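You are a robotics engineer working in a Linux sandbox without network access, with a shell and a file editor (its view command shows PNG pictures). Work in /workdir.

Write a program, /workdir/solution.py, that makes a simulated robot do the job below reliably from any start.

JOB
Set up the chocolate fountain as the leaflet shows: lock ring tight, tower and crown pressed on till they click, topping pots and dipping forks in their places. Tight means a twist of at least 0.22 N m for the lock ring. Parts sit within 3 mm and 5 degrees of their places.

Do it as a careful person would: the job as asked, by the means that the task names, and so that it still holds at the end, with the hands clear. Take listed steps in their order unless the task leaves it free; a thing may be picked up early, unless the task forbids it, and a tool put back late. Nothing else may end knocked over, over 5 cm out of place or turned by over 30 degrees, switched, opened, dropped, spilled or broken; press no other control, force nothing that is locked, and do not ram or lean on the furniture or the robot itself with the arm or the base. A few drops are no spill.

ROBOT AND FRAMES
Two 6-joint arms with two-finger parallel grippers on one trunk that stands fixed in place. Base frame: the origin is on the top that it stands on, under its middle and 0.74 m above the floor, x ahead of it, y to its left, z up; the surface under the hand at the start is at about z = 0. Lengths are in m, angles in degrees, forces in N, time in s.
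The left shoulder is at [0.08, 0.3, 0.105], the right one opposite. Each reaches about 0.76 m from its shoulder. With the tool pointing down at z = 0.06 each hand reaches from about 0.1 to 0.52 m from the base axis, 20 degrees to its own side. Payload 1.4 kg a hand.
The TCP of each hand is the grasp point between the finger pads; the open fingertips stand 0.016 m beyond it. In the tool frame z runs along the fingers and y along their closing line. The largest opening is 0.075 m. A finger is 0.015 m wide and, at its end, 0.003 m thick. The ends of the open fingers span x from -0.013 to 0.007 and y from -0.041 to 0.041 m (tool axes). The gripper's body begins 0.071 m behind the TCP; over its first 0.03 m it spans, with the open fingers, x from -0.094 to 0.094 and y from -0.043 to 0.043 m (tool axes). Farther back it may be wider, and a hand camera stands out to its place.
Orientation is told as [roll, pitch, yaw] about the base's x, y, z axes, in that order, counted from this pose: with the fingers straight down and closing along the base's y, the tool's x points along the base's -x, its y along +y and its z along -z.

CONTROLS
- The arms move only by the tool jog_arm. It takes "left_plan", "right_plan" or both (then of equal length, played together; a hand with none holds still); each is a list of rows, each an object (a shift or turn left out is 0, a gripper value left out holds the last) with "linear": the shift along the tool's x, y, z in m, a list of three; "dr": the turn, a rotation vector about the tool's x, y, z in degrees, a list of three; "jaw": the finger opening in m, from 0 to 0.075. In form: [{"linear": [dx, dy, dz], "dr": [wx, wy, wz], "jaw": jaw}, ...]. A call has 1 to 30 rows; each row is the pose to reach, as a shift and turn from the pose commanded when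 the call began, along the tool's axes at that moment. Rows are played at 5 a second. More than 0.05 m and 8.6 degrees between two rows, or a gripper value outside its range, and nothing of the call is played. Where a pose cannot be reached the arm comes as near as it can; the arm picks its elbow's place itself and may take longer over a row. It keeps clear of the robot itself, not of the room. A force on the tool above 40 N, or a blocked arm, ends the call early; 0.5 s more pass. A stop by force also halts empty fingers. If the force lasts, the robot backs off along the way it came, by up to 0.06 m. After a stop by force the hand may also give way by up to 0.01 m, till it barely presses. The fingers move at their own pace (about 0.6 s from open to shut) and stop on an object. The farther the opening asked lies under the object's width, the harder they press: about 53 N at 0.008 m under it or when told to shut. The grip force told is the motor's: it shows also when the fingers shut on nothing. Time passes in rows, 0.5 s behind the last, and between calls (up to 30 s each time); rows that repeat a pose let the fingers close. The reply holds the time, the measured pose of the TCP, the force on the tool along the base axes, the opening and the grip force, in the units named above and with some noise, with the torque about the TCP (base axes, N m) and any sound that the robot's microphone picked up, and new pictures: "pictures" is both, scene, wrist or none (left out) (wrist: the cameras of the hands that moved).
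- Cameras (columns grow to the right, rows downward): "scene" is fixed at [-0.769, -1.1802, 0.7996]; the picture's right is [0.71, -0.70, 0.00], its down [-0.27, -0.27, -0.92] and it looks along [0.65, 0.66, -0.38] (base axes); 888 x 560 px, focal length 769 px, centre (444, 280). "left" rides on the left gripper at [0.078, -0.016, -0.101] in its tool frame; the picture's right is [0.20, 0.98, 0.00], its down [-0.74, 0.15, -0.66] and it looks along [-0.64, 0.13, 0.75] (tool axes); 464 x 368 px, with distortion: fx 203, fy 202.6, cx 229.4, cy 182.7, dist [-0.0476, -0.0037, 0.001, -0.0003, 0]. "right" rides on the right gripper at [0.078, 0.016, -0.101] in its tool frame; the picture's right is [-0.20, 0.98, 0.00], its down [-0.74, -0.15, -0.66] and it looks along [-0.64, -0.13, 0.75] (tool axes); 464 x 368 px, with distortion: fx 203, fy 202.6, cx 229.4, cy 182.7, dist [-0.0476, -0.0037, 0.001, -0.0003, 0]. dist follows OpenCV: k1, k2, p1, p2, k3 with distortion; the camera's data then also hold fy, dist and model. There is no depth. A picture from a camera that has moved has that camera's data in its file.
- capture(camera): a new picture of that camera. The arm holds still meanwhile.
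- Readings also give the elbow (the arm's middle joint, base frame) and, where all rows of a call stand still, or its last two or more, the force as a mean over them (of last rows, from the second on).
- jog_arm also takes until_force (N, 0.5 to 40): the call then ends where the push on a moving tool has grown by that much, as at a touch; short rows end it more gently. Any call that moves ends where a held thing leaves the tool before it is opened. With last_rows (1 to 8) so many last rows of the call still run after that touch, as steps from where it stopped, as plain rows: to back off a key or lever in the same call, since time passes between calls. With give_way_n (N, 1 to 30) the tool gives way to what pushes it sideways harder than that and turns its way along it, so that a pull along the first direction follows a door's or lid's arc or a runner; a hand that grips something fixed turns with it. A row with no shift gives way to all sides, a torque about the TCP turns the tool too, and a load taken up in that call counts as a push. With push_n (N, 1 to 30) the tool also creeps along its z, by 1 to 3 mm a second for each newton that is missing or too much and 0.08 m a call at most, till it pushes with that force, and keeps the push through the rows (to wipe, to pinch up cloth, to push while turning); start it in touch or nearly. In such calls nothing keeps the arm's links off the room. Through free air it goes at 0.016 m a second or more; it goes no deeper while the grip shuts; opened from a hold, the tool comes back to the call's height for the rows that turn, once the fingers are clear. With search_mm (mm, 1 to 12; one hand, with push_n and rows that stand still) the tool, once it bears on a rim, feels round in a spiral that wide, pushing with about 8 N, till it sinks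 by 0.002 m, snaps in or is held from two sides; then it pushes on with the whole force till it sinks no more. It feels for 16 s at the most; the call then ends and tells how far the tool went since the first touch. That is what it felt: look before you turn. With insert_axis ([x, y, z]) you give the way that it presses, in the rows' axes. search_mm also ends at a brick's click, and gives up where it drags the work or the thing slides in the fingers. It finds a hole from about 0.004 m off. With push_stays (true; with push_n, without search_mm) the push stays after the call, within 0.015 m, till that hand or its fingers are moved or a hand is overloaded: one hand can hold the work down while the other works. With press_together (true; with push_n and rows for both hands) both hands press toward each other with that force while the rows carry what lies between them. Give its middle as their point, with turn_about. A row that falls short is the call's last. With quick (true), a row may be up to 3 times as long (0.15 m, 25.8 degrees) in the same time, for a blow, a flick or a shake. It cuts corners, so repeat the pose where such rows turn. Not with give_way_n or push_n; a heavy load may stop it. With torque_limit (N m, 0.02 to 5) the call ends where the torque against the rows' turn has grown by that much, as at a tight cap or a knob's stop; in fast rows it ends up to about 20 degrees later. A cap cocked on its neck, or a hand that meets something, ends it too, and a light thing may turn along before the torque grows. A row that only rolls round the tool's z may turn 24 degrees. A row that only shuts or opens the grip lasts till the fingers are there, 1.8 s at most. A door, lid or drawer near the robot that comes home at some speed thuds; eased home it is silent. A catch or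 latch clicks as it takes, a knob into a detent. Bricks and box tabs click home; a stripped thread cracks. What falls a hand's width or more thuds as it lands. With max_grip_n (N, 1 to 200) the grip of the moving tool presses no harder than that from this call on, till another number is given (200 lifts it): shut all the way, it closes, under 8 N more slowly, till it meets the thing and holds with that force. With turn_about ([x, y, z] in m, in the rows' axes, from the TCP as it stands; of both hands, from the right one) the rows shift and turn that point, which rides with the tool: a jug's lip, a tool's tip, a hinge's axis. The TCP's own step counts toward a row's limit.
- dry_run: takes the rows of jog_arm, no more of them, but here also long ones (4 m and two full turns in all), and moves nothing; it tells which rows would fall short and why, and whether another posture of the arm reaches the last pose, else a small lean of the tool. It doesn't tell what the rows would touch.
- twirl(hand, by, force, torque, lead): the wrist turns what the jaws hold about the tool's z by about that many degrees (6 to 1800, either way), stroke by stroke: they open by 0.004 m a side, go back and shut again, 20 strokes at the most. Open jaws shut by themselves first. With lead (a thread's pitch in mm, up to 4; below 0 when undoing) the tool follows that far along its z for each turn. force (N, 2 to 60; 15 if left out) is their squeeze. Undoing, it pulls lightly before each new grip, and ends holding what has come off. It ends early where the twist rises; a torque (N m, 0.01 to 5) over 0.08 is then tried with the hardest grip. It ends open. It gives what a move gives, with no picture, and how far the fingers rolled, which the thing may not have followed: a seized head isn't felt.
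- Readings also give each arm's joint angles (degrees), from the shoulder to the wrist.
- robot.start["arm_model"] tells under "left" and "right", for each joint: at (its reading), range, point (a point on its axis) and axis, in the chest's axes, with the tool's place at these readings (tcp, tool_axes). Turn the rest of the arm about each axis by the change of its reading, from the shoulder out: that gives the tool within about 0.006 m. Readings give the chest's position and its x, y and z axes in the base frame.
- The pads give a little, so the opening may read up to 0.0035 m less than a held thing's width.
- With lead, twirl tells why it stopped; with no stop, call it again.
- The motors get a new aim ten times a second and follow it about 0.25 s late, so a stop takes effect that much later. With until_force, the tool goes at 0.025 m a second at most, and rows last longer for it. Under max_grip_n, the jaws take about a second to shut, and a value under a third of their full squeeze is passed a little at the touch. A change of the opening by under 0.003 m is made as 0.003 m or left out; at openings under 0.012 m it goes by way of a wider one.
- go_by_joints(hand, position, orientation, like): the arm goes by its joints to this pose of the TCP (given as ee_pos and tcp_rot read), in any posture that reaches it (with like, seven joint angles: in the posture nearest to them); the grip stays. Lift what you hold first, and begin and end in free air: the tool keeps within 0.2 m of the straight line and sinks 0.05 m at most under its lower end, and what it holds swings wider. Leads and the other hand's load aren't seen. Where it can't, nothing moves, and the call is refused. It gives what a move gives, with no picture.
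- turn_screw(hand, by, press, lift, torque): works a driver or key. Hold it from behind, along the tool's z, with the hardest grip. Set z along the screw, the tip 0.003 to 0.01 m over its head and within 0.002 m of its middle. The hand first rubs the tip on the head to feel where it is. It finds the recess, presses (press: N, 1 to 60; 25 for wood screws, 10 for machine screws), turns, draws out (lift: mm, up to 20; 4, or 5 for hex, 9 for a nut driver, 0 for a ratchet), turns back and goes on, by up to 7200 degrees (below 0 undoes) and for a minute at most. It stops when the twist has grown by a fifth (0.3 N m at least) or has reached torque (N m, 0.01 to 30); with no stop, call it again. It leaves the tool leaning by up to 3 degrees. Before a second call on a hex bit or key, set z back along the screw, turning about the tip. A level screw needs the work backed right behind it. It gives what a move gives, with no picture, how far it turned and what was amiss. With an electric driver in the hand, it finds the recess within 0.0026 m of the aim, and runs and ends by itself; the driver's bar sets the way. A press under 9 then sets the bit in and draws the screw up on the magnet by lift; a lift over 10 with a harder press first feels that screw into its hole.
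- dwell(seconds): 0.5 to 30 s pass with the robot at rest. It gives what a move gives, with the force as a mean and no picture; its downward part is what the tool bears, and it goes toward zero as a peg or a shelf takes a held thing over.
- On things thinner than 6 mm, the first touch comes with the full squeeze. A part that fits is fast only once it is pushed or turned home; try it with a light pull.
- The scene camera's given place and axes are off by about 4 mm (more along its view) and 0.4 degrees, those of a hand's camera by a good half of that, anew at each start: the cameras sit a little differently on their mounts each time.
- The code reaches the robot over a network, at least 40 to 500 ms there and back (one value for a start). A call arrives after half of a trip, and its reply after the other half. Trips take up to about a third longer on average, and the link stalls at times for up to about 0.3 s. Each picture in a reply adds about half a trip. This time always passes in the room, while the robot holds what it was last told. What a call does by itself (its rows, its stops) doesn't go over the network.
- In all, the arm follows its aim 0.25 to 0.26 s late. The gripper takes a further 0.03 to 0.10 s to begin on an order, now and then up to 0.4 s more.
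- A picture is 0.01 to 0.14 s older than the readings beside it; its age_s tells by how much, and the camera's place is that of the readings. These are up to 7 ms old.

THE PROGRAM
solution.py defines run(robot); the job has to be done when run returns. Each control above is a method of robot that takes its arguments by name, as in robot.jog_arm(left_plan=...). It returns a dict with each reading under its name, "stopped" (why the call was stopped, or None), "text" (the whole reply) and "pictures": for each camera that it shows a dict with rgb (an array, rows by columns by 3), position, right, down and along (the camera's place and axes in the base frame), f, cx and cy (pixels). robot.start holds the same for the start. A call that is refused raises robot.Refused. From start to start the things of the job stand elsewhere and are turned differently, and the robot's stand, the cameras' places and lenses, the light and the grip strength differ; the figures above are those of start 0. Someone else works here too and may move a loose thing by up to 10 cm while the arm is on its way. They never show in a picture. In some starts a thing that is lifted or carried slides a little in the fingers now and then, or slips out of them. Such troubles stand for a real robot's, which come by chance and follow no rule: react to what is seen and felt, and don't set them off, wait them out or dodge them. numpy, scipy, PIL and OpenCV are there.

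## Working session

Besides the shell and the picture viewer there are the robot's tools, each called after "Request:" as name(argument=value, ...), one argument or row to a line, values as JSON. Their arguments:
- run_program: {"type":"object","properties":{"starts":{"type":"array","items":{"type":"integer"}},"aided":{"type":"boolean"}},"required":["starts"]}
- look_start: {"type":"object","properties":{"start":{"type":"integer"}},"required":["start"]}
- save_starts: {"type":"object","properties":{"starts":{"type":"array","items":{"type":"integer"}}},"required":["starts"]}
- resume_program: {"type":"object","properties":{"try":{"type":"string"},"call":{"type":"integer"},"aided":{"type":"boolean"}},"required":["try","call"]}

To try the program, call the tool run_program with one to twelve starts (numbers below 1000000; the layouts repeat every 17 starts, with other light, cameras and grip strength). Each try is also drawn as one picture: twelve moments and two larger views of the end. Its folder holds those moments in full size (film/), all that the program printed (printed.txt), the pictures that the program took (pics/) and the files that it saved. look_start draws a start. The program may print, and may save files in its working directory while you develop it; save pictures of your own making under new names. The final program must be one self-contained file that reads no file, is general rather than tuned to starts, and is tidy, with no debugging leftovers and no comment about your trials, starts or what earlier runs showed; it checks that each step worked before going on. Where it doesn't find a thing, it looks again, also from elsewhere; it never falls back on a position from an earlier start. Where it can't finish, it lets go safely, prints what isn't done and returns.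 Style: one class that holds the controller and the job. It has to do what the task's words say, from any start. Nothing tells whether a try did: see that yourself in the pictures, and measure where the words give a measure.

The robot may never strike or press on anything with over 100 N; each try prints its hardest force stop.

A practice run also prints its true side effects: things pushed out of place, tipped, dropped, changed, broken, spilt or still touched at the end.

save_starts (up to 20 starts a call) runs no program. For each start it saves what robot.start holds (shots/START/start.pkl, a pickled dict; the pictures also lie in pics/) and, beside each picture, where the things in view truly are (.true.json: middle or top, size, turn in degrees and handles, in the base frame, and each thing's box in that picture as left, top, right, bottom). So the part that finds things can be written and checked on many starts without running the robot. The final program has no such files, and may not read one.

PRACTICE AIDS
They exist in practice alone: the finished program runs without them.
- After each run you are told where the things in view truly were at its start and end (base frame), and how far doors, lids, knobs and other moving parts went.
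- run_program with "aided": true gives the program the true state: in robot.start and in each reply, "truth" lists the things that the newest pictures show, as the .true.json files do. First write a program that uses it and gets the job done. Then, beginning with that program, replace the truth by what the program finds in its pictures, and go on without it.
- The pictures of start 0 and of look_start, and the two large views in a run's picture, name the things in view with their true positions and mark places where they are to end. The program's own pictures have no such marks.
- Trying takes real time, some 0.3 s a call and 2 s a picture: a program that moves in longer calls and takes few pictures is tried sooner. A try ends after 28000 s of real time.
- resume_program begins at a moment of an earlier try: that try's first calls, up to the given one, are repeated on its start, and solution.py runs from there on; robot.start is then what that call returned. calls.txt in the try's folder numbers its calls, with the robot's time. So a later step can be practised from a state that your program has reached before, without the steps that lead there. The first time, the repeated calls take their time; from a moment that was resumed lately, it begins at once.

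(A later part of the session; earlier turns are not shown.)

```bash
cd /workdir && cat src/i_handle.py
```

```text
    # ---- Taking and placing ----

    def miss(self, name, goal):
        """How far a thing's foot is beside and above a goal, and how much it leans."""
        between = inverse(goal) @ self.pose(name)
        return norm(between[:2, 3]), between[2, 3], lean(between)

    def grasps(self, hand):
        """Whether the fingers stand as far apart as their grip should have them."""
        return abs(self.opening(hand) + 1 - self.hold[hand].width) < min(0.6 * self.hold[hand].width, 6)

    def survey_fountain(self, view, but):
        """Measures the base and what is mounted on it."""
        seen = [self.observe(view, name) for name in list(self.anchor)
                if name != but and 'base' in (name, self.bearer[name])]
        if not any(seen):
            self.measure(view, 'base')

    def measure(self, view, name):
        """Like observe, but allows for a thing that has shifted or slid in the fingers."""
        there = self.observe(view, name, 0.43 if name == 'base' else 0.34)
        if there is False:
            spread = self.spread.copy()
            self.unsettle(name, (4, 1, 4, 3, 10, 3) if self.bearer[name] in SIDE
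                          else (5, 5, 0, 0, 0, 3) if name == 'base' else (6, 6, 1, 1, 1, 4))
            there = self.observe(view, name, 0.47)
            if not there:
                self.spread = spread
        return there

    def watch(self, hand, name):
        """Measures one thing and the fountain, from the side too if there's a witness; tells as observe does."""
        if self.bearer[name] in SIDE:
            self.unsettle(name, (0.3, 0.1, 0.3, 0.3, 1, 0.3))
        view, sideways = self.look(hand), False
        if self.witness:
            side = self.look(self.witness)
            self.survey_fountain(side, name)
            sideways = self.measure(side, name)
        there = self.measure(view, name)
        self.survey_fountain(view, name)
        return sideways or there

    def post(self, name, goal):
        """Sends the idle hand to be a witness, from the side, of how the held thing comes to its goal."""
        hand = self.bearer[name]
        idle, point = OTHER[hand], up(PLACES[name].gates[-1] + 15, goal)[:3, 3]
        view, lowered = self.look(idle), self.solve(hand, self.bring(name, goal))
        options = self.random.uniform(JOINT_LOW, JOINT_HIGH, (200, 6))
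        for scatter in (50, 25, 12, 6):
            options = np.repeat(options[:4 * scatter], 150, 0)
            options += scatter * self.random.normal(size=options.shape)
            options = options[self.joint_room(idle, options) > 5]
            cameras = self.links(idle, options)[-1] @ self.mount[idle]
            pixels = self.project(view, carry(inverse(cameras), point + np.outer((-35, 0, 35), (0, 0, 1))))
            away = cameras[:, :3, 3] - point
            cost = (abs(norm(away) - 170) / 150 - 2 * abs(away @ self.pose(hand)[:3, 1]) / norm(away)
                    + (away[:, 2] / norm(away) - 0.4) ** 2 * 8 + norm(options - view.q) / 200
                    + norm(pixels[:, 1] - (view.lens['cx'], view.lens['cy'] / 2)) / 400
                    + 3 * (~self.pick_pixels(view.free, pixels)).sum(1))
            best = np.argsort(cost)[:1500]
            options, cost, eyes = options[best], cost[best], point + away[best]
            free = np.minimum(self.clearance(idle, options), self.clearance(idle, options, beside=lowered))
            cost += np.maximum(28 - free, 0) / 4 + (self.clearance(idle, (options + view.q) / 2) < 0)
            if name not in STACKED:
                cost += np.clip(15 - self.sight(eyes, point, name), 0, 15) / 3
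            options, cost = options[np.argsort(cost)], np.sort(cost)
        if any(self.travel(idle, q) for q in options[cost < 3][:40:10]):
            self.witness = idle
            self.unsettle(name, (1, 0.2, 1, 0.5, 5, 0.5))
        self.say('post', self.witness, cost[0], options[0])

    def reach(self, name, choice, lift=LIFT):
        """Brings the open fingers down round a thing by sight; tells whether they got there."""
        hand, grip = choice.hand, choice.grip
        tool = lambda: respin(self.pose(name), choice.spun) @ grip.pose
        self.jaw[hand], self.hold[hand] = grip.opening, grip
        if not (self.make_way(hand) and self.travel(hand, self.solve(hand, up(lift, tool())))):
            return False
        if not self.bearer[name]:
            self.unsettle(name, (3, 3, 0.5, 0.5, 0.5, 0.5))
        for height in (26, 4):
            there = self.watch(hand, name)
            if there is None:
                there = height < 26 or self.bearer[name] or name in self.last_seen
            if not (there and self.joint_room(hand, self.solve(hand, tool())) > 1.5
                    and self.settle(hand, up(height, tool()), 1.5)):
                self.glide(hand, up(lift - height, self.pose(hand)))
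                self.forget(name)
                return False
        return self.glide(hand, tool())

    def grasp(self, name, choice):
        """Grips a thing; tells whether it's between the fingers."""
        hand = choice.hand
        if not self.reach(name, choice):
            return False
        self.grip(hand, 0)
        self.say('gap', self.opening(hand), choice.grip.width, untwist(inverse(respin(self.pose(name), choice.spun) @ choice.grip.pose) @ self.pose(hand)))
        if self.grasps(hand):
            return True
        self.grip(hand, choice.grip.opening)
        self.glide(hand, up(LIFT, self.pose(hand)))
        self.forget(name)
        return False

    def take(self, name, choice):
        """Picks a thing up, clear of the fountain if it was on it. A fork's tilt only shows from the side."""
        hand = choice.hand
        if self.grasp(name, choice):
            self.taken_from = self.pose(name)
            beside, above, _ = self.miss(name, self.place(name))
            self.suppose(name, self.pose(name), (1.5, 1.5, 1.5, 2, 4, 2), hand)
            if 2 < lean(self.taken_from) < 25:
                self.glide(hand, self.bring(name, up(-11, shift(*self.taken_from[:3] @ (0, 0, 14, 1)))), 3)
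            self.glide(hand, up(PLACES[name].clear - above if beside < 20 else LIFT, self.aimed(hand)), 8)
            if self.grasps(hand) and name not in HOLES:
                self.watch(hand, name)

    def bring(self, name, goal):
        """The tool's pose that has the held thing at a goal, spun as it is now."""
        now = self.pose(name)
        return respin(goal, now) @ inverse(now) @ self.pose(self.bearer[name])

    def present_grip(self, name):
        """The grip in which a thing is now held."""
        hand = self.bearer[name]
        return SimpleNamespace(pose=inverse(self.pose(name)) @ self.pose(hand), opening=self.hold[hand].opening, cost=0)

    def hover(self, name, goal, way):
        """Carries the held thing to above a goal; tells whether it got there."""
        hand, grip = self.bearer[name], self.present_grip(name)
        if not self.grasps(hand):
            return False
        rating, spun = self.best_spin(hand, name, goal, grip, (way.end, way.clear))
        return rating > -30 and self.travel(hand, self.solve(hand, up(way.clear + 3, spun @ grip.pose)))

    def align(self, name, goal):
        """Brings the held thing to where goal() says, by sight; tells whether it got there."""
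        hand = self.bearer[name]
        for _ in range(3):
            self.settle(hand, self.bring(name, goal()))
            if not (self.grasps(hand) and self.watch(hand, name)):
                return False
            beside, above, tilt = self.miss(name, goal())
            self.say('align', beside, above, tilt, self.rel(name))
            if beside < 1.1 and abs(above) < 1.8 and tilt < 1.5:
                break
        return beside < 2.5 and abs(above) < 3

    def sink(self, name, goal, high, low):
        """Lowers the held thing from one height over a goal toward another; tells the height it came to."""
        hand = self.bearer[name]
        heights = np.r_[high, high, np.arange(high, low, -3.0), low, low]
        self.trace(hand, up(heights, self.bring(name, goal)), 1.5 * (heights == low))
        self.watch(hand, name)
        self.say('sink', low, self.miss(name, goal), self.reading[hand + '_force'], self.rel(name))
        return self.miss(name, goal)[1]

    def pass_gate(self, name, goal, gate, end):
        """Tries a narrow part with light touches round the goal; tells how far aside it went in, or None."""
        hand = self.bearer[name]
        x, y, _ = self.middle(name) - (self.pose(hand) @ self.mount[hand])[:3, 3]
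        for size, angle in TRIALS:
            aside = shift(size * cos(atan(y, x) + angle), size * sin(atan(y, x) + angle), 0)
            if self.sink(name, aside @ goal(), gate, max(gate - 11, end)) < gate - 7:
                return aside
            if not self.grasps(hand):
                break
        return None

    def hook(self, name, goal):
        """Works a tight bore over the tower's top: tilted, it's drawn against the tower, then levelled."""
        hand, (poses, push) = self.bearer[name], weave(HOOKING, MOUTH)
        sides = turn('z', np.arange(0, 360, 30))
        q = self.solve(hand, self.bring(name, goal() @ sides @ poses[0]))
        ease = np.minimum(self.clearance(hand, q, self.hold[hand].opening), 20) - norm(q - self.joints(hand)) / 5
        for side in sides[np.argsort(-ease)[:3]]:
            if not self.align(name, lambda: goal() @ side @ poses[0]):
                break
            self.trace(hand, self.bring(name, goal() @ side @ poses), push)
            self.watch(hand, name)
            self.say('hook', self.miss(name, goal()), self.reading[hand + '_force'], self.rel(name))
            if self.miss(name, goal())[1] < PLACES[name].end + 1:
                return True
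            self.glide(hand, up(8, self.pose(hand)))
        return False

    def prop(self, name, goal):
        """Lowers a fork along one wall of its hole, so that it has little room to lean when it's let go."""
        hand, (poses, push) = self.bearer[name], weave(PROPPING)
        x, y, _ = (inverse(goal) @ self.pose(hand))[:3, 1]
        self.trace(hand, self.bring(name, goal @ turn('z', atan(y, x)) @ poses), push)
        self.watch(hand, name)
        self.say('prop', self.miss(name, goal), self.reading[hand + '_force'], self.rel(name))
        return self.miss(name, goal)[1] < 4

    def lower(self, name, goal, way):
        """Takes the held thing down through the gates of its berth; tells whether it came home."""
        aside = np.eye(4)
        if not self.watch(self.bearer[name], name):
            return False
        if way is PLACES['small tier']:
            return self.hook(name, goal)
        for gate in way.gates:
            if not self.align(name, lambda: aside @ up(gate, goal())):
                return False
            if gate == way.end:
                return True
            aside = self.pass_gate(name, goal, gate, way.end)
            if aside is None:
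                return False
        if name in HOLES and way is not RETURN:
            return self.prop(name, aside @ goal())
        return gate - 13 < way.end or self.sink(name, aside @ goal(), gate - 11, way.end) < way.end + 5

    def release(self, hand, name, goal, bearer):
        """Lets go, draws the hand back and looks whether the thing is at the goal or where it was let go."""
        guesses = [respin(goal, self.pose(name)), self.pose(name)]
        self.glide(hand, self.pose(hand))
        self.grip(hand, self.hold[hand].opening)
        self.suppose(name, guesses[0], np.zeros(6), bearer)
        self.glide(hand, up(LIFT - 15, self.pose(hand)))
        view, shares = self.look(hand), []
        self.survey_fountain(view, name)
        for guess in guesses:
            self.suppose(name, guess, (2, 2, 3, 3, 3, 2), bearer)
            fit = self.locate(view, name)
            shares.append(fit.share if fit else 0)
        self.suppose(name, guesses[np.argmax(shares)], (2, 2, 3, 3, 3, 2), bearer)
        self.say('released', np.round(shares, 2).tolist())
        if not self.observe(view, name, 0.36):
            self.forget(name)

    def deliver(self, name, goal, way):
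        """Carries the held thing to a goal, and lets go if it comes home; tells whether it got above the goal."""
        hand = self.bearer[name]
        if not self.hover(name, goal(), way):
            return False
        self.tries[name] += 1
        if (self.tries[name] > 1 or name in STACKED or name in HOLES) and not self.witness:
            self.post(name, goal())
        if not self.lower(name, goal, way):
            self.glide(hand, up(way.clear + 3 - self.miss(name, goal())[1], self.pose(hand)), 6)
        elif way is RETURN:
            self.release(hand, name, goal(), None)
        else:
            if any(grip is self.hold[hand] for grip in PRESSING.get(name, ())):
                self.push_home(hand, name)
            self.release(hand, name, goal(), 'base')
        return True

    def set_aside(self, name):
        """Puts the held thing down on a stopover; tells whether it got to one."""
        hand = self.bearer[name]
        holder = SimpleNamespace(hand=hand, grip=self.present_grip(name), ratings=[])
        for _, spot in self.stopovers(name, [holder]) if self.grasps(hand) else ():
            if self.hover(name, spot, ASIDE):
                self.watch(hand, name)
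                self.align(name, lambda: up(ASIDE.gates[0], spot))
                self.sink(name, spot, ASIDE.gates[0], -2)
                self.release(hand, name, spot, None)
                return True
        return False

    def put_down(self, name):
        """Puts the held thing on a stopover, or else back where it came from."""
        return self.set_aside(name) or self.deliver(name, lambda: self.taken_from, RETURN)

    def put(self, name):
        """Takes the held thing on its planned way to its place, or else puts it down to take it afresh."""
        detour, self.detour = self.detour, False
        if not (detour and self.set_aside(name) or self.deliver(name, lambda: self.place(name), PLACES[name])):
            self.put_down(name)

    def fetch(self, name):
        """Picks a thing up as planned; if no grip does, the thing is sought anew."""
        choice = self.plan(name)
        self.say('fetch', name, self.detour, choice and repr((choice.hand, round(choice.merit), round(atan(choice.grip.pose[0, 2], -choice.grip.pose[2, 2])), choice.grip.width)))
        if choice:
            self.take(name, choice)
        else:
            self.forget(name)

    # ---- Fastening ----

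    def twist_ring(self, hand, angle, **options):
        """Turns the gripped lock ring along its thread, clockwise for a positive angle."""
        axis, angles = self.pose('lock ring'), np.linspace(0, angle, 2 + int(angle / 7.6))[1:]
        turned = axis @ up(-PITCH * angles / 360, turn('z', -angles)) @ inverse(axis)
        return self.trace(hand, turned @ self.aimed(hand), **options)

    def swing(self, hand):
        """The tool's poses in the longest clockwise stroke that a hand can give the lock ring."""
        grip = GRIPS['lock ring'][0]
        tools = self.pose('lock ring') @ turn('z', -np.arange(0, 720, 7.5)) @ grip.pose
        q = self.solve(hand, tools)
        unable = (self.joint_room(hand, q) < 4) | (self.clearance(hand, q, grip.opening, beside=PARKED) < 0)
        return max(np.split(tools, np.flatnonzero(unable)), key=len)[1:30]

    def stroke(self, hand):
        """Takes the lock ring afresh and turns it as far as the wrist goes; tells whether it came tight."""
        tools = self.swing(hand)
        now = np.argmin(norm(untwist(inverse(self.pose(hand)) @ tools)[:, 3:]))
        self.trace(hand, tools[now::-1])
        self.settle(hand, tools[0], 1.5)
        self.grip(hand, 0)
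        tight = False
        if self.grasps(hand) and not self.twist_ring(hand, 7.5 * (len(tools) - 1), push=2, torque_limit=0.25):
            for _ in range(8):
                self.twist_ring(hand, 3)
                tight = self.reading[hand + '_moment'][2] > TIGHT
                self.say('creep', repr(self.reading[hand + '_moment'][2]))
                if tight:
                    break
        self.say('stroke', len(tools), self.reading[hand + '_moment'], self.joints(hand), self.rel('lock ring'))
        self.glide(hand, self.pose(hand))
        self.grip(hand, self.hold[hand].opening)
        return tight

    def tighten(self, name):
        """Screws the lock ring down; tells whether it's tight on the basin."""
        choices = self.choices(name, self.pose(name), GRIPS[name][:1], (0, 30))
        choice = max(choices, key=lambda choice: len(self.swing(choice.hand)) + choice.merit / 4, default=None)
        if not (choice and self.reach(name, choice, 30)):
            return False
        hand, tight = choice.hand, False
        for _ in range(14):
            tight = self.stroke(hand)
            self.unsettle(name, (0.2, 0.2, 1, 0.2, 0.2, 0))
            self.unsettle('base', (0.5, 0.5, 0, 0, 0, 0.5))
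            if not self.watch(hand, name) or tight:
                break
        self.glide(hand, up(30, self.pose(hand)))
        return tight and self.miss(name, self.place(name))[1] < 3

    def clicked(self, name):
        """Whether the clicks heard so far tell that the tower, or both tower and crown, are home."""
        return self.sounds.count('snap') - self.sounds.count('pop') > list(PRESSING).index(name)

    def push_home(self, hand, name):
        """Pushes what the fingers hold straight down, harder and harder, till it clicks."""
        tool, push = self.pose(hand), 0
        while push < 32 and not self.clicked(name):
            if not self.trace(hand, [tool] * 5, push + np.array([2, 4, 6, 8, 8])):
                break
            push += 8
        self.say('pressed', push, self.sounds, self.reading[hand + '_force'], untwist(inverse(tool) @ self.pose(hand)))
        if push:
            self.trace(hand, [tool] * 4, np.linspace(push, 0, 5)[1:])

    def press(self, name):
        """Grips the tower or the crown from above and pushes it home; tells whether it has clicked."""
        if not self.clicked(name):
            choices = self.choices(name, self.pose(name), PRESSING[name])
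            if choices and self.grasp(name, choices[0]):
                self.push_home(choices[0].hand, name)
                self.release(choices[0].hand, name, self.place(name), 'base')
        return self.clicked(name) and name in self.anchor
```

```bash
cd /workdir && cat src/f_motion.py; cat src/e_vision.py src/g_find.py | tail -c +29001
```

```text
    # ---- Clearance and paths ----

    @staticmethod
    def finger_balls(gap):
        """Both fingers as balls (x, y, z, radius) in the tool's frame."""
        balls = []
        for z, back, thick in FINGER[:-1]:
            r = thick / 2
            balls += [(x, side * (gap / 2 + r), min(z, FINGER[0][0] - r), r) for side in (-1, 1)
                      for x in np.linspace(back + r, FINGER_EDGE - r, 3 + (z < -5) + 2 * (z < -40))]
        return np.array(balls)

    def hand_balls(self, hand, gap):
        """The hand as balls (x, y, z, radius) in the tool's frame; the camera's is the last."""
        lens = self.mount[hand] @ shift(0, 0, -14)
        body = [(x, y, -74, 13) for x in np.linspace(-82, -6, 5) for y in np.linspace(-32, 32, 4)]
        body += [(-84, 0, -96, 17)] + [(-44, 0, z, 31) for z in (-100, -125, -150, -175)]
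        body += [(*p, 7) for p in np.linspace((-5, 0, -123), lens[:3, 3], 6)[:-1]] + [(*lens[:3, 3], 18)]
        return np.vstack([self.finger_balls(gap), body])

    @staticmethod
    def arm_balls(frames):
        """The upper arm, the forearm and the wrist's motors as centres and radii."""
        shoulder, elbow, wrist = (frame[..., None, :3, 3] for frame in frames[:3])
        shares = np.linspace(0, 1, 7)[:, None]
        motor = carry(frames[3], np.array([(-42.0, 0, 0), (-65, 0, 0)]))
        centres = np.concatenate([shoulder + shares * (elbow - shoulder), elbow + shares * (wrist - elbow), motor], -2)
        return centres, np.r_[np.full(14, 42.0), 37, 37]

    def fixed_gap(self, points):
        """The distance from the leaflet behind the board, the cloths at its ends and the forks' holder."""
        x, y, z = np.moveaxis(points - self.board, -1, 0)
        leaflet = np.maximum((192 - x) * cos(30) + z * sin(30), np.maximum(abs(y) - 215, z - 270))
        right_cloth = np.maximum(np.maximum(y + 440, z - 120), x - 110)
        left_cloth = np.maximum(np.maximum(455 - y, z - 55), x - 120)
        holder = np.maximum(np.maximum(abs(x - 137) - 20, abs(y + 360) - 60), z - 38)
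        peg = np.maximum(np.hypot(x - PEG[0], y - PEG[1]) - 3, z - 23)
        return np.min([leaflet, right_cloth, left_cloth, holder, peg], 0) - self.board_doubt

    def things_gap(self, points, names):
        """The distance of points in the room from the nearest of these things."""
        flat = points.reshape(-1, 3)
        gaps = np.full(len(flat), float(FAR))
        for name in names:
            model, pose = self.model[name], self.pose(name)
            near = np.flatnonzero(norm(flat - carry(pose, model.middle[None])) < model.extent + FAR)
            gaps[near] = np.minimum(gaps[near], self.gap(name, carry(inverse(pose), flat[near])))
        return gaps.reshape(points.shape[:-1])

    def sight(self, eyes, point, but):
        """How far the lines from these eyes to a point pass from all things but one."""
        rays = point + (eyes - point) * np.linspace(0.15, 0.9, 10)[:, None, None]
        return self.things_gap(rays, [name for name in self.anchor if name != but]).min(0)

    def clearance(self, hand, q, *args, **options):
        return self.clearances(hand, q, *args, **options).min(1)

    def clearances(self, hand, q, opening=None, load=None, beside=None):
        """For each row of joints: the room over the table, from fixtures, things and the robot, and of the joints.

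        `load` holds the points of a carried thing in the tool's frame. With the `opening` of
        a grip, the fingers' ends are meant to come close to things. The other arm is where
        it stands now, or at the joints `beside`.
        """
        frames = self.links(hand, q)
        balls = self.hand_balls(hand, opening or self.opening(hand))
        if load is not None:
            balls = np.vstack([np.c_[load, np.zeros(len(load))], balls])
        arm, arm_radii = self.arm_balls(frames)
        centres = np.concatenate([arm[:, 7:], carry(frames[-1], balls[:, :3])], 1)
        radii = np.r_[arm_radii[7:], balls[:, 3]]
        other = OTHER[hand]
        names = [name for name in self.anchor if name != self.held(hand)]
        unseen = max([BOARD + self.model[name].height for name in SHAPES if name not in self.anchor] + [48])
        height = centres[..., 2] - (BOARD if opening else unseen)
        gaps = np.array([height, self.fixed_gap(centres), self.things_gap(centres, names)]) - radii
        if opening:
            tips, fingers = balls[:, 2] >= 0, balls[:, 2] > -62
            gaps[..., -len(balls):] = gaps[..., -len(balls):] * (1 + fingers + tips) + 12 * tips

        robot = to_segment(centres, *MAST) - 55
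        for side in SIDE.values():
            robot = np.minimum(robot, to_segment(centres, (60, 300 * side, 0), (60, 300 * side, 100)) - 80)
        shoulder, along = arm[:, :1], arm[:, 6:7] - arm[:, :1]
        share = np.clip(((centres[:, 7:] - shoulder) * along).sum(-1) / UPPER_ARM ** 2, 0, 1)
        robot[:, 7:] = np.minimum(robot[:, 7:], norm(centres[:, 7:] - shoulder - share[..., None] * along) - 62)
        far = self.links(other, self.joints(other) if beside is None else beside)
        spine = [frame[:3, 3] for frame in far] + [carry(far[3], np.array([[-65.0, 0, 0]]))[0]]
        spine += list(carry(far[4], np.array([(-44.0, 0, -65), self.mount[other][:3, 3]])))
        for a, b, width in ((0, 1, 70), (1, 2, 70), (2, 6, 65), (3, 5, 60), (6, 4, 80), (6, 7, 45)):
            robot = np.minimum(robot, to_segment(centres, spine[a], spine[b]) - width)
        return np.c_[gaps.min(2).T, 4 * (robot - radii).min(1), 10 * (self.joint_room(hand, q) - 1)]

    def load(self, hand):
        """Points all over the thing that a hand holds, in the tool's frame."""
        name = self.held(hand)
        if name is None:
            return None
        model = self.model[name]
        points = np.vstack([model.points[::max(1, len(model.points) // 50)], model.sides[::8, [2, 1, 3]]])
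        return carry(inverse(self.pose(hand)) @ self.pose(name), points)

    def route(self, hand, goal, boldness):
        """Joint waypoints to the goal through free air, keeping a carried thing about as upright as it is."""
        start, load, name = self.joints(hand), self.load(hand), self.held(hand)
        ends, margins = np.array([start, goal]), 14 - boldness * np.array([12, 2, 2, 0, 0])
        spare = self.clearances(hand, ends, load=load) - 1.5
        in_hand = inverse(self.pose(hand)) @ self.pose(name) if name else np.eye(4)
        tipping = lean(self.links(hand, ends)[-1] @ in_hand).max() + 12 + 2 * boldness if name else 180

        def passable(q):
            need = np.minimum(spare + norm(q[:, None] - ends)[..., None] * (0.2, 0.7, 0.7, 0.5, 0.5), margins).min(1)
            clear = (self.clearances(hand, q, load=load) >= need).all(1)
            return clear & (lean(self.links(hand, q)[-1] @ in_hand) <= tipping)

        def free(a, b):
            return passable(np.linspace(a, b, int(abs(b - a).max() / 1.5) + 2)).all()

        if free(start, goal):
            return [goal]
        shares = self.random.choice([0, 0, 1, 1, 0.25, 0.5, 0.75], size=(12000, 1))
        noise = self.random.normal(size=(12000, 6)) * self.random.uniform(0.2, 2, (12000, 1))
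        targets = start + shares * (goal - start) + noise * (15, 15, 15, 15, 15, 25)
        if tipping < 45:
            carried = self.links(hand, targets)[-1] @ in_hand
            upright = shift(*carried[:, :3, 3].T) @ turn('z', atan(carried[:, 1, 0], carried[:, 0, 0]))
            tilts = twist(self.random.normal(size=targets.shape) * (0, 0, 0, 5, 5, 0))
            targets = self.solve(hand, upright @ tilts @ inverse(in_hand))
        targets = targets[self.joint_room(hand, targets) > 1][:2500]
        rest, waypoints = self.connect(ends, targets[passable(targets)][:500], passable), [start]
        while rest:
            skipped = next((index for index in range(len(rest) - 1, 0, -1) if free(waypoints[-1], rest[index])), 0)
            waypoints, rest = waypoints + [rest[skipped]], rest[skipped + 1:]
        return waypoints[1:] or None

    @staticmethod
    def connect(ends, targets, passable):
        """Grows a tree from each end, toward the targets and toward the other tree; gives the path where they meet."""
        trees = [[[end]] for end in ends]
        for count, aims in enumerate(np.array_split(targets, len(targets) // 13 + 1)):
            leads = None
            for side in (count % 2, 1 - count % 2):
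                tips = np.array([branch[-1] for branch in trees[side]])
                nearest = norm((aims[:, None] - tips) * (1, 1, 1, 0.6, 0.6, 0.4)).argmin(1)
                steps = aims - tips[nearest]
                shares = np.minimum(1, (45 if leads else 22) / (abs(steps).max(1) + 1e-9))
                lines = tips[nearest] + np.linspace(0, shares[:, None] * steps, 25 if leads else 13)[1:]
                reached = passable(lines.reshape(-1, 6)).reshape(len(lines), -1).cumprod(0).sum(0)
                grown = {i: trees[side][nearest[i]] + [lines[reached[i] - 1, i]] for i in np.flatnonzero(reached)}
                for i, branch in grown.items() if leads else ():
                    if shares[i] == 1 and reached[i] == len(lines):
                        path = branch + leads[i][-2::-1]
                        return (path[::-1] if side else path)[1:]
                leads = list(grown.values())
                if not leads:
                    break
                trees[side] += leads
                aims = np.array([branch[-1] for branch in leads])
        return []

    # ---- Moving ----

    def take_reply(self, reply):
        self.reading.update({key: value for key, value in reply.items() if key.startswith(tuple(SIDE))})
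        self.sounds += str(reply.get('heard', ''))

    def play(self, hand, poses, jaw=None, **options):
        """Commands poses in the motors' terms; tells whether all of them were played."""
        if jaw is not None:
            self.jaw[hand] = float(np.clip(jaw, 0, OPEN))
        path = [self.aim[hand]]
        for pose in poses:
            step = untwist(inverse(path[-1]) @ pose)
            count = 1 + int(max(norm(step[:3]) / 48, norm(step[3:]) / 8.3))
            path += list(path[-1] @ twist(np.linspace(0, step, count + 1)[1:]))
        for first in range(1, len(path), 30):
            part = np.array(path[first:first + 30])
            rows = [{'linear': (step[:3] / 1000).tolist(), 'dr': step[3:].tolist(), 'jaw': self.jaw[hand] / 1000}
                    for step in untwist(inverse(self.aim[hand]) @ part)]
            reply = self.robot.jog_arm(**{hand + '_plan': rows}, **options)
            self.take_reply(reply)
            self.aim[hand] = part[-1]
            if reply['stopped'] or any('out of reach' in key for key in reply):
                self.aim[hand] = self.read_pose(hand)
                self.lag[hand], self.give[hand] = np.zeros((2, 6))
                return False
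        return True

    def follow(self, hand, waypoints, pace=40.0, **options):
        """Plays a path of joint waypoints, easing in and out."""
        corners = [self.told_joints(hand, self.aim[hand]), *waypoints]
        poses = self.chain(hand, np.vstack([np.linspace(a, b, 150) for a, b in zip(corners, corners[1:])]))[-1]
        steps = untwist(inverse(poses[:-1]) @ poses[1:])
        rows = np.r_[0, np.cumsum(np.maximum(norm(steps[:, :3]) / pace, norm(steps[:, 3:]) / 7))]
        strides = np.arange(int(rows[-1]) + 3)
        strides = np.cumsum(np.minimum(np.minimum(strides, strides[::-1]) + 1, 3) / 3)
        chosen = np.minimum(np.searchsorted(rows, strides / strides[-1] * rows[-1]), len(poses) - 1)
        return self.play(hand, [*poses[chosen], poses[-1]], **options)

    def travel(self, hand, goal):
        """Goes to these joints through free air; tells whether it got there."""
        for boldness in range(4):
            waypoints = self.route(hand, goal, boldness)
            if waypoints:
                self.lag[hand], self.give[hand] = np.zeros((2, 6))
                return self.follow(hand, waypoints, 30.0 if self.held(hand) else 40.0)
        return False

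    def aimed(self, hand):
        """The true pose that the tool is being drawn to."""
        return self.links(hand, self.told_joints(hand, nudge(self.aim[hand], -self.lag[hand])) - self.give[hand])[-1]

    def trace(self, hand, tools, push=0.0, **options):
        """Takes the tool through true poses, one a row, while it bears straight down with `push` newtons."""
        q = self.solve(hand, np.array(tools))
        heights = self.chain(hand, q[:, None] + np.vstack([np.zeros(6), 0.01 * np.eye(6)]))[-1][..., 2, 3]
        levers = np.degrees(heights[:, 1:] - heights[:, :1]) / 10
        give = -GIVE * levers * np.reshape(push, (-1, 1))
        self.give[hand] = give[-1]
        return self.play(hand, nudge(self.chain(hand, q + give)[-1], self.lag[hand]), **options)

    def glide(self, hand, tool, pace=12.0, **options):
        """Takes the tool straight to a true pose."""
        start = self.aimed(hand)
        step = untwist(inverse(start) @ tool)
        shares = np.linspace(0, 1, 2 + int(max(norm(step[:3]) / pace, norm(step[3:]) / 4)))[1:, None]
        return self.trace(hand, start @ twist(shares * step), **options)

    def settle(self, hand, tool, within=0.8):
        """Glides in free air and makes up for the joints' lag; tells whether the tool got near."""
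        for _ in range(3):
            if not self.glide(hand, tool):
                return False
            miss = norm(self.pose(hand)[:3, 3] - tool[:3, 3])
            aim, read = self.aim[hand], self.read_pose(hand)
            lag = np.r_[aim[:3, 3] - read[:3, 3], untwist(aim @ inverse(read))[3:]]
            self.lag[hand] += 0.8 * (lag - self.lag[hand])
            if miss < within:
                break
        return miss < within + 3

    def grip(self, hand, opening, **options):
        """Moves the fingers alone."""
        self.play(hand, [self.aim[hand]] * 3, opening, **options)

    def viewpoints(self, hand, target, distances, slants=(0, 55), count=3000):
        """Joint rows from which the camera has the target in the clear part of its picture."""
        uniform = lambda low, high: self.random.uniform(low, high, count)
        cameras = (shift(*target) @ turn('z', uniform(0, 360)) @ turn('y', 180 + uniform(*slants))
                   @ shift(0, 0, -uniform(*distances)) @ turn('z', uniform(0, 360))
                   @ turn('y', uniform(-15, 15)) @ turn('x', uniform(-26, -16)))
        q = self.solve(hand, cameras @ inverse(self.mount[hand]))
        q = q[self.joint_room(hand, q) > 4]
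        return q[self.clearance(hand, q, load=self.load(hand)) > 22] if len(q) else q
ts, 4) or ()]
        caught = [(pose, (3, 3, 4, 7, 7, 10)) for pose in poses]
        return views and (self.adopt(name, views, guesses, 0.45, 'base')
                          or self.adopt(name, views, guesses + caught, 0.39, 'base'))

    def forget(self, name):
        """Gives up the estimate of a thing that isn't where it should be."""
        self.last_seen[name] = self.pose(name)
        del self.anchor[name]
        self.bearer[name] = None

    def find(self, name):
        """Looks anew for a thing: where it was, round there, then all over the board and round it."""
        areas = [self.cells(30), self.cells(110)]
        if name in self.last_seen:
            was = self.last_seen[name][:2, 3]
            if norm(was - self.place(name)[:2, 3]) < 40 and self.search_base(name):
                return True
            areas.insert(0, areas[1][norm(areas[1] - was) < 150])
        return (any(self.search(name, self.sweep(cells), cells) for cells in areas)
                or name in self.last_seen and self.search_base(name))
```

```bash
cd /workdir && cat dev/devkit.py dev/x7.py dev/mk.sh dev/t47.py dev/x10.py dev/x9.py; cat src/c_math.py
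```

```text
import pickle, time, resource, traceback
cv2.setNumThreads(1)
np.set_printoptions(precision=1, suppress=True, linewidth=200, legacy='1.25')
TRUE = {'base': 'fountain base', 'basin': 'fountain basin', 'tower': 'fountain tower', 'crown': 'fountain crown', 'white pot': 'white topping pot', 'pink pot': 'pink topping pot',
        'red fork': 'red dipping fork', 'teal fork': 'teal dipping fork', 'yellow fork': 'yellow dipping fork'}
class Enough(Exception): pass
class Spy:
    def __init__(s, robot, dev): s.r, s.dev, s.start, s.Refused = robot, dev, robot.start, getattr(robot, 'Refused', Enough)
    def __getattr__(s, k):
        def call(**a):
            d = s.dev
            if d.calls >= d.limit: raise Enough()
            r = getattr(s.r, k)(**a); d.calls += 1; d.note_truth(r); d.last = r
            if k == 'capture': d.now = {t['name']: t for t in r.get('truth') or []}
            odd = {x: r[x] for x in r if not x.startswith(('left_', 'right_', 'chest')) and 'joints allow' not in x and x not in ('taken', 'stops so far', 'stopped', 'text', 'time_s', 'pictures', 'truth')}
            if odd or r.get('stopped'): d.say('!!', k, r.get('stopped'), odd)
            return r
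        return call
class Dev(Fountain):
    tries = Counter(); witness = None; quiet = False; limit = 900; helped = True; clock = 0; phase = ''; merits = (); until = None
    def __init__(s, robot):
        s.log = open('dev.txt', 'w'); s.truth = {}; s.t0 = time.time(); s.calls = 0; s.now = {}; s.first = dict(robot.start)
        s.store = open('views.pkl', 'wb'); pickle.dump(s.first, s.store)
        super().__init__(Spy(robot, s)); s.note_truth(robot.start)
    def say(s, *a): print(f'[{s.calls}]', *[round(float(x), 1) if isinstance(x, (float, np.floating)) else np.array(x) if isinstance(x, tuple) else x for x in a], file=s.log, flush=True)
    def note_truth(s, r):
        for t in r.get('truth') or []: s.truth[t['name']] = t
    def true(s, name): return s.truth.get(TRUE.get(name, name))
    def look(s, hand):
        v = super().look(hand); v.n = s.calls; v.truth = s.now; v.phase = s.phase
        v.gap = s.opening(hand); pickle.dump(dict(vars(v), maps={}, image=None, free=np.packbits(v.free), before=s.memory()), s.store); s.store.flush(); return v
    def memory(s): return dict(state=s.state.copy(), spread=np.float32(s.spread), anchor=dict(s.anchor), bearer=dict(s.bearer), board=s.board, board_doubt=s.board_doubt, reading={k: x for k, x in s.reading.items() if k.startswith(('left', 'right'))})
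    def observe(s, view, name, *a, **k):
        s.fit = None; ok = super().observe(view, name, *a, **k); f = s.fit
        if not s.quiet and name == getattr(s, 'focus', None) and not ok: s.say(f"  {view.hand[0]} {name}: NO", f"{f.share:.2f} n{f.count} s{f.surprise:.0f}" if f else 'unseen', s.rel(name))
        return ok
    def watch(s, hand, name):
        s.focus = name; ok = super().watch(hand, name); s.focus = None; return ok
    def locate(s, view, name): s.fit = super().locate(view, name); return s.fit
    def rel(s, name):
        """estimate and truth, both relative to the base"""
        t, b = s.true(name), s.true('base'); e = s.middle(name) - s.pose('base')[:3, 3] * [1, 1, 0]
        if not (t and b): return f'{e} lean {lean(s.pose(name)):.1f}'
        tr = 1000 * (np.array(t['centre']) - np.array(b['centre']) * [1, 1, 0])
        return f"{e} lean {lean(s.pose(name)):.1f} true {tr.round().astype(int)} {t['tilt']}" + ('' if TRUE.get(name, name) in s.now else ' (old)')
    def fat(s, v):
        v = SimpleNamespace(**v); v.image = cv2.GaussianBlur(v.lens['rgb'].astype(np.float32), (0, 0), 0.7); v.free = s.uncovered(v, inverse(v.mount), v.gap) if v.free is None else np.unpackbits(v.free).reshape(368, 464) > 0; return v
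    def check(s, tag):
        D = {k: x for k, x in vars(s).items() if k not in ('log', 'robot', 'model', 'store', 'last', 'first', 'prepare')}
        pickle.dump(D, open(f'ck_{s.calls}.pkl', 'wb'))
    @classmethod
    def resume(cls, robot, run, call):
        import glob
        folder = glob.glob(f'/workdir/runs/{run}*')[0]
        s = cls.__new__(cls); vars(s).update(pickle.load(open(f'{folder}/ck_{call}.pkl', 'rb'))); s.log = open('dev.txt', 'w'); s.robot = Spy(robot, s); s.t0 = time.time()
        s.first = pickle.load(open(f'{folder}/views.pkl', 'rb')); s.store = open('views.pkl', 'wb'); pickle.dump(s.first, s.store)
        s.lag = {h: np.zeros(6) for h in SIDE}; s.model = {name: s.build(**shape) for name, shape in SHAPES.items()}; s.prepare = lambda: True
        return s
    def true_middle(s, n):
        return 1000 * np.array(s.true(n)['centre']) + (s.pose('base')[:3, 3] - 1000 * np.array(s.true('base')['centre'])) * [1, 1, 0]
    def try_pose(s, name, *a):
        r = super().try_pose(name, *a); s.merits += ((r[0], carry(r[1], s.model[name].middle[None])[0]),); return r
    def survey(s, *a, **k):
        s.phase = 'survey'; r = super().survey(*a, **k); s.phase = ''; return r
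    def search(s, n, views, cells):
        s.merits = (); t0 = time.process_time(); ok = super().search(n, views, cells); t = s.true(n)
        if not (t and s.true('base')):
            s.say('SEARCH', n, ok, [round(100 * m) for m in sorted([m for m, _ in s.merits])[::-1][:3]], s.rel(n) if ok else ''); return ok
        c = s.true_middle(n); good = max([m for m, p in s.merits if norm(p - c) < 9], default=0); bad = max([m for m, p in s.merits if norm(p - c) >= 9], default=0)
        right = ok and norm(s.middle(n) - c) < 12
        s.say('SEARCH', n, f'{100 * good:.0f}/{100 * bad:.0f} {time.process_time() - t0:.0f}s', '' if right else f'WRONG {s.rel(n) if ok else t["centre"]}')
        if not right and s.helped and t['tilt'] < 45:
            s.suppose(n, shift(*(c - s.model[n].middle)), s.attitudes(n, False)[0][1]); return True
        return ok
    def search_base(s, n):
        s.merits = (); ok = super().search_base(n); s.say('SEARCH BASE', n, bool(ok), [round(100 * m) for m, _ in s.merits], s.rel(n) if ok else ''); return ok
    def forget(s, n):
        s.say('FORGET', n, s.rel(n)); super().forget(n); s.lost = getattr(s, 'lost', []) + [n]
        if s.lost.count(n) > 4: raise Enough()
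    def route(s, *a, **k):
        t0 = time.process_time(); r = super().route(*a, **k)
        with open('routes.pkl', 'ab') as f: pickle.dump((s.calls, a, {k: x for k, x in s.memory().items() if k != 'spread'}, r, time.process_time() - t0), f)
        if r is None: s.say('NO ROUTE', a[0], a[2], s.joints(a[0]), a[1], s.clearance(a[0], np.array([s.joints(a[0]), a[1]]), load=s.load(a[0])))
        return r
    def prepare(s):
        ok = super().prepare(); s.done = []; s.check(f'prepare {ok}'); return ok and s.until != 'prepare'
    def install(s, n):
        if n in s.done and n not in HOLES: return True
        if s.until in s.done: raise Enough()
        ok = super().install(n); s.say('INSTALL', n, ok, s.rel(n) if n in s.anchor else '')
        new = n not in s.done
        if ok: s.done.append(n)
        if new: s.check(n)
        return ok
    def take_reply(s, r): s.clock = r.get('time_s'); super().take_reply(r)
    def go(s, **k):
        vars(s).update(k)
        try: s.work(); s.check('end')
        except Enough: s.say('ENOUGH')
        except Exception: s.say('CRASH', traceback.format_exc())
def run(robot):
    Dev(robot).go(limit=950, helped=False)
#!/bin/bash
# mk.sh [test.py]: builds solution.py (with the dev kit and a test if given)
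cd /workdir; cat src/[a-y]_*.py > dev/core.py
if [ -n "$1" ]; then cat dev/core.py dev/devkit.py $1 > solution.py; else cat dev/core.py src/z_run.py | grep -v '^ *self\.say(' > solution.py; fi
cat dev/core.py dev/devkit.py > dev/kit.py
from t42 import *
import sys
for run in sys.argv[1:]:
    try: d=load(run); views=first_sweep(d)
    except Exception as e: print(run,'skip',repr(e)); continue
    out=[]; d.helped=True
    for t in d.first['truth']: d.truth.setdefault(t['name'],t)
    d.say=lambda *a: out.append(f'{a[1][:3]} {a[2].split()[0] if isinstance(a[2],str) else a[2:4]}'+(' WRONG' if 'WRONG' in str(a[-1]) else ''))
    for name in SOUGHT: d.search(name,views,d.cells(50 if name in SEATS else 10))
    print(run[-2:],*out,sep=';',flush=True)
WAYS = {
 'E': ((0,7,12,15,19,21), (0,0,7,7,3,3), (26,7,5,0,0,0), (0,0,-0.5,-0.5,1.8,1.8), (0,0,0,1.5,1.5,1.5)),
 'G': ((0,7,12,15,17), (0,0,6,6,6), (26,7,5,0,0), (0,0,0.8,0.8,0.8), (0,0,0,1,1)),
}
class X(Dev):
    count = 0
    def fine(s, n):
        P = inverse(s.place(n)) @ s.pose(n); m = carry(P, s.model[n].middle[None])[0]; Q = turn('z', -s.way) @ P; k = carry(Q, s.model[n].middle[None])[0]
        return f"tip {Q[:3, 3]} mid {k[:2]} |{norm(m[:2]):.1f}| lean {lean(P):.1f}"
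    def prop(s, name, goal, first=0):
        hand = s.bearer[name]; kind, a = [('E', 0), ('G', 90), ('E', 90), ('G', 0), ('E', 180), ('G', 270), ('E', 270), ('G', 180)][s.count % 8]; s.count += 1
        poses, push = weave(WAYS[kind]); x, y, _ = (inverse(goal) @ s.pose(hand))[:3, 1]; s.way = atan(y, x) + a; s.kind = f'{kind}{a}'
        s.trace(hand, s.bring(name, goal @ turn('z', s.way) @ poses[first:]), push[first:]); s.watch(hand, name)
        s.say('PROP', s.kind, f'way {s.way % 360:.0f}', s.fine(name), s.reading[hand + '_force'])
        return s.miss(name, goal)[1] < 4
    def release(s, hand, name, *a):
        super().release(hand, name, *a)
        if name in s.anchor and name in HOLES: s.unsettle(name, (1, 1, 0, 1, 1, 0)); s.watch(hand, name); s.say('REST', s.kind, f'way {s.way % 360:.0f}', s.fine(name), s.rel(name)); s.rest = s.pose(name); s.hand = hand
    def again(s, name):
        hand = s.hand; grip = s.hold[hand]; s.suppose(name, s.rest, (0.5, 0.5, 0.5, 0.5, 0.5, 0), 'base')
        like = s.pose(hand) @ inverse(grip.pose); tool = respin(s.pose(name), like) @ grip.pose
        s.settle(hand, up(3, tool), 1.5); s.glide(hand, tool); s.grip(hand, 0)
        if not s.grasps(hand): s.say('missed'); s.grip(hand, grip.opening); s.glide(hand, up(30, s.pose(hand))); return
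        s.suppose(name, s.pose(name), (1.5, 1.5, 1.5, 2, 4, 2), hand)
        s.glide(hand, s.bring(name, up(12, s.place(name))), 3); s.watch(hand, name); s.watch(hand, name)
        s.prop(name, s.place(name), 5); s.release(hand, name, s.place(name), 'base')
    def work(s):
        s.prepare(); s.count = int(s.random.integers(8)) if 0 else int(abs(s.pose('base')[1, 3])) % 8
        for n in HOLES:
            if s.install(n):
                for _ in range(3): s.again(n)
        s.retire()
def run(robot):
    X(robot).go(limit=420, helped=False)
class X(Dev):
    def fine(s, n):
        P = inverse(s.place(n)) @ s.pose(n); return f"tip {P[:3, 3]} mid {carry(P, s.model[n].middle[None])[0][:2]} lean {lean(P):.1f}"
    def prop(s, name, goal):
        hand = s.bearer[name]
        if name == 'teal fork':
            x, y, _ = (inverse(goal) @ s.pose(hand))[:3, 1]; s.say('ytool', atan(y, x))
            for a in (0, 180, 90, 270):
                G = goal @ turn('z', atan(y, x) + a)
                s.trace(hand, s.bring(name, G @ shift(np.r_[0, 0, 0, 1, 2, 3, 4, 5, 5, 5], 0, np.r_[14, 10, 6, [6] * 7]))); s.watch(hand, name); s.watch(hand, name)
                s.say('WALL', a, s.fine(name), s.reading[hand + '_force'], s.rel(name))
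            s.trace(hand, s.bring(name, up(np.r_[8, 14, 20, 26, 26], goal))); s.watch(hand, name)
        ok = super().prop(name, goal); s.say('PROP', s.fine(name)); return ok
    def release(s, hand, name, *a):
        super().release(hand, name, *a)
        if name in s.anchor and name in HOLES: s.watch(hand, name); s.say('REST', s.fine(name), s.rel(name))
    def work(s):
        s.prepare()
        for n in ['white pot', 'pink pot', *HOLES]: s.install(n)
        s.retire()
        for n in [*SEATS, *HOLES]: s.unsettle(n, (2, 2, 0.3, 3, 3, 0))
        for hand in SIDE:
            s.make_way(hand)
            for v in s.survey(hand, np.vstack([s.middle(n) + [[0, 0, 0], [0, 0, 30]] for n in HOLES]), 3):
                for n in HOLES: s.observe(v, n)
        for n in [*SEATS, *HOLES]: s.say('END', n, s.fine(n), s.rel(n))
        s.forget('pink pot'); s.find('pink pot'); s.forget('red fork'); s.find('red fork'); s.retire()
def run(robot):
    X(robot).go(limit=500, helped=False)


def twist(v):
    """Poses from rows of a shift and a rotation vector."""
    v = np.asarray(v, float)
    pose = shift(v[..., 0], v[..., 1], v[..., 2])
    turns = Rotation.from_rotvec(v[..., 3:].reshape(-1, 3), degrees=True)
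    pose[..., :3, :3] = turns.as_matrix().reshape(v.shape[:-1] + (3, 3))
    return pose


def untwist(pose):
    """The shifts and rotation vectors of poses."""
    turns = Rotation.from_matrix(pose[..., :3, :3].reshape(-1, 3, 3)).as_rotvec(degrees=True)
    return np.concatenate([pose[..., :3, 3], turns.reshape(pose.shape[:-2] + (3,))], -1)


def shift(x, y, z):
    pose = np.tile(np.eye(4), np.broadcast(x, y, z).shape + (1, 1))
    pose[..., 0, 3], pose[..., 1, 3], pose[..., 2, 3] = x, y, z
    return pose


def turn(axis, angle):
    i, j = {'x': (1, 2), 'y': (2, 0), 'z': (0, 1)}[axis]
    pose = np.tile(np.eye(4), np.shape(angle) + (1, 1))
    pose[..., i, i] = pose[..., j, j] = cos(angle)
    pose[..., j, i], pose[..., i, j] = sin(angle), -sin(angle)
    return pose


def inverse(pose):
    back = pose.copy()
    back[..., :3, :3] = np.swapaxes(pose[..., :3, :3], -1, -2)
    back[..., :3, 3] = -np.einsum('...ji,...j->...i', pose[..., :3, :3], pose[..., :3, 3])
    return back


def carry(pose, points):
    """Rows of points, moved by one pose or by each of many."""
    return points @ np.swapaxes(pose[..., :3, :3], -1, -2) + pose[..., None, :3, 3]


def lean(pose):
    """The angle between a pose's z and the vertical."""
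    return np.degrees(np.arccos(np.clip(pose[..., 2, 2], -1, 1)))


def sin(angle):
    return np.sin(np.radians(angle))


def cos(angle):
    return np.cos(np.radians(angle))


def atan(y, x):
    return np.degrees(np.arctan2(y, x))


def norm(v):
    return np.sqrt(np.einsum('...i,...i', v, v))


def to_segment(points, a, b):
    """The distance of points from the straight piece between a and b."""
    a, along = np.asarray(a, float), np.subtract(b, a)
    share = np.clip((points - a) @ along / (along @ along), 0, 1)
    return norm(points - a - share[..., None] * along)


def up(height, pose):
    return shift(0, 0, height) @ pose


def nudge(pose, by):
    """Poses shifted along the room's axes and turned about them."""
    origin = shift(pose[..., 0, 3], pose[..., 1, 3], pose[..., 2, 3])
    return origin @ twist(by) @ inverse(origin) @ pose


def respin(pose, like):
    """A pose turned about its own z to come nearest to another."""
    between = inverse(pose) @ like
    return pose @ turn('z', atan(between[..., 1, 0] - between[..., 0, 1], between[..., 0, 0] + between[..., 1, 1]))


def weave(table, pivot=0.0):
    """The poses over its place and the pushes, row by row, of a thing that tilts about a point on its axis."""
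    aside, height, tilt, push = (np.interp(np.arange(table[0][-1] + 1), table[0], row) for row in table[1:])
    return shift(aside, 0, height + pivot) @ turn('y', tilt) @ shift(0, 0, -pivot), push


def pinch(height, tilt, depth=10):
    """A tool's pose in a round thing's frame: its axis passes the fingers `depth` beyond the TCP.

    A positive tilt lowers the camera's side.
    """
    return shift(0, 0, height) @ turn('y', 180 - tilt) @ shift(0, 0, -depth)


def grips(width, opening, poses):
    """Ways to take a thing where it has this width, with the fingers first opened so far."""
    return [SimpleNamespace(width=width, opening=opening, pose=pose, cost=cost) for pose, cost in poses]


# The ways to take each thing, with what speaks against each.
PRESSING = {
    'tower': grips(31, 56, [(pinch(105, tilt), tilt / 20) for tilt in (25, 35, 45)]),
    'crown': grips(49, 70, [(pinch(18, tilt, 6), abs(tilt - 25) / 10) for tilt in (15, 25, 35)]),
}
GRIPS = {
    'basin': grips(6, 32, [(shift(0, 76.5 * side, 24) @ turn('x', -15 * side) @ pinch(0, tilt, 4), tilt / 10)
                           for side in (-1, 1) for tilt in (0, 15, 30)]),
    'lock ring': grips(46.8, 68, [(pinch(8.5, 0), 0), (pinch(10, 15), 4)]),
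    'auger': grips(12.8, 36, [(pinch(116, tilt), abs(tilt - 30) / 10) for tilt in (20, 30, 40, 50)])
    + grips(12.8, 36, [(pinch(114, tilt, 9), 4) for tilt in (-40, -25, 60, 70, 80)]),
    'tower': PRESSING['tower']
    + [grip for height, width in ((20, 46), (50, 41), (80, 36), (107, 31))
       for grip in grips(width, width + 22, [(pinch(height, tilt, 6), abs(tilt - 45) / 15 + abs(height - 75) / 20)
                                             for tilt in (-110, -95, -75, -60, 55, 65, 75, 85, 95, 110, 125)])],
    'large tier': grips(47.2, 68, [(pinch(27, tilt), abs(tilt - 40) / 10) for tilt in (0, 20, 30, 40, 50)]),
    'medium tier': grips(42.2, 64, [(pinch(25, tilt), abs(tilt - 30) / 10) for tilt in (0, 20, 30, 40)]),
    'small tier': grips(37.4, 60, [(pinch(23, tilt), abs(tilt - 30) / 10) for tilt in (0, 20, 30, 40)]),
    'crown': PRESSING['crown'] + grips(49, 70, [(pinch(18, 0, 6), 3)]),
    **dict.fromkeys(SEATS, grips(47, 66, [(pinch(23, tilt, 8), abs(tilt) / 15) for tilt in (-15, 0, 15, 30, 40)])),
    **dict.fromkeys(HOLES, grips(12, 30, [(pinch(88, tilt, 6), abs(tilt) / 15) for tilt in (-20, 0, 15, 30, 45, 60)])
                    + grips(12, 30, [(pinch(82, tilt, 12), 6) for tilt in (-60, 65, 80)])),
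}


def berth(at, clear, gates, end=0):
    """Where a thing goes, and heights above that: where it's free to go sideways, where it's
    lined up just over each narrow part, and where it's let go."""
    return SimpleNamespace(at=at, clear=clear, gates=gates, end=end)


# The places on the base, in the leaflet's order. A tier slides its last way by itself.
PLACES = {
    'basin': berth((0, 0, 70), 43, (21,)),
    'lock ring': berth((0, 0, 73), 40, (18,), 6),
    'auger': berth((0, 0, 88), 25, (19,)),
    'tower': berth((0, 0, 87), 133, (111, 12)),
    'large tier': berth((0, 0, 105), 116, (64, 33), 33),
    'medium tier': berth((0, 0, 137), 84, (59, 33), 33),
    'small tier': berth((0, 0, 169), 52, (31,), 20),
    'crown': berth((0, 0, 199.3), 22, (12,)),
    **{name: berth((*at, 10), 20, (11, 2), 2) for name, at in SEATS.items()},
    **{name: berth((*at, 12.4), 46, (37,)) for name, at in HOLES.items()},
}
ASIDE = berth(None, 25, (10,))  # onto the bare board
RETURN = berth(None, 46, (31,))  # back to where a thing came from, which may be a peg or a hole
# Where to try a narrow part: how far aside, and at what angle to the camera's line of sight.
TRIALS = [(0, 0), (1.6, 0), (1.6, 180), (1.6, 90), (1.6, 270), (3.2, 0), (3.2, 180),
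          (2.8, 55), (2.8, 235), (2.8, 125), (2.8, 305)]
# Ways into a narrow part: at some rows, the shift aside, the height, the tilt to that side and the push.
HOOKING = ((0, 1, 4, 11, 14, 21, 24), (2.5, 2.5, 2.5, -4, -4, -1, 0), (31, 31, 24.5, 23.5, 22, 19, 19),
           (14, 14, 14, 14, 14, 0, 0), (0, 0, 0, 0, 1.5, 2.5, 2.5))
PROPPING = ((0, 7, 12, 15, 17), (0, 0, 6, 6, 6), (26, 7, 5, 0, 0), (0, 0, 1.2, 1.2, 1.2), (0, 0, 0, 1, 1))
MOUTH = 13.0  # how far up in the small tier its bore begins
```

```bash
cd /workdir/dev && ./mk.sh dev/x7.py && (timeout 560 python t47.py 037_start80 037_start81 037_start82 037_start83 037_start84 037_start85 > log/a.txt 2>&1 &  timeout 560 python t47.py 037_start86 037_start87 037_start88 037_start89 037_start90 037_start91 > log/b.txt 2>&1; wait); cat log/a.txt log/b.txt; grep -h CK ../runs/037_start84/dev.txt
```

```text
[183] CK prepare True t=439 wall 1225 cpu 133 rss 379 free 1183
[211] CK basin t=490 wall 1323 cpu 143 rss 379 free 1172
[287] CK lock ring t=663 wall 1723 cpu 162 rss 379 free 1148
[313] CK auger t=704 wall 1827 cpu 173 rss 379 free 1171
[443] CK tower t=1055 wall 2716 cpu 314 rss 379 free 1167
[474] CK large tier t=1117 wall 2870 cpu 338 rss 379 free 1168
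[505] CK medium tier t=1183 wall 3026 cpu 364 rss 379 free 1171
[533] CK small tier t=1245 wall 3186 cpu 386 rss 379 free 1166
[565] CK crown t=1308 wall 3359 cpu 410 rss 379 free 1162
[653] CK white pot t=1499 wall 3801 cpu 453 rss 379 free 1152
[729] CK pink pot t=1637 wall 4100 cpu 487 rss 379 free 1546
[790] CK yellow fork t=1766 wall 4402 cpu 550 rss 379 free 2537
[824] CK teal fork t=1836 wall 4535 cpu 577 rss 379 free 2937
[886] CK red fork t=1960 wall 4787 cpu 617 rss 379 free 3155
[931] CK end t=2059 wall 4979 cpu 655 rss 379 free 3331bash: log/b.txt: Not a directory
bash: log/a.txt: Not a directory
cat: log/a.txt: Not a directory
cat: log/b.txt: Not a directory
```

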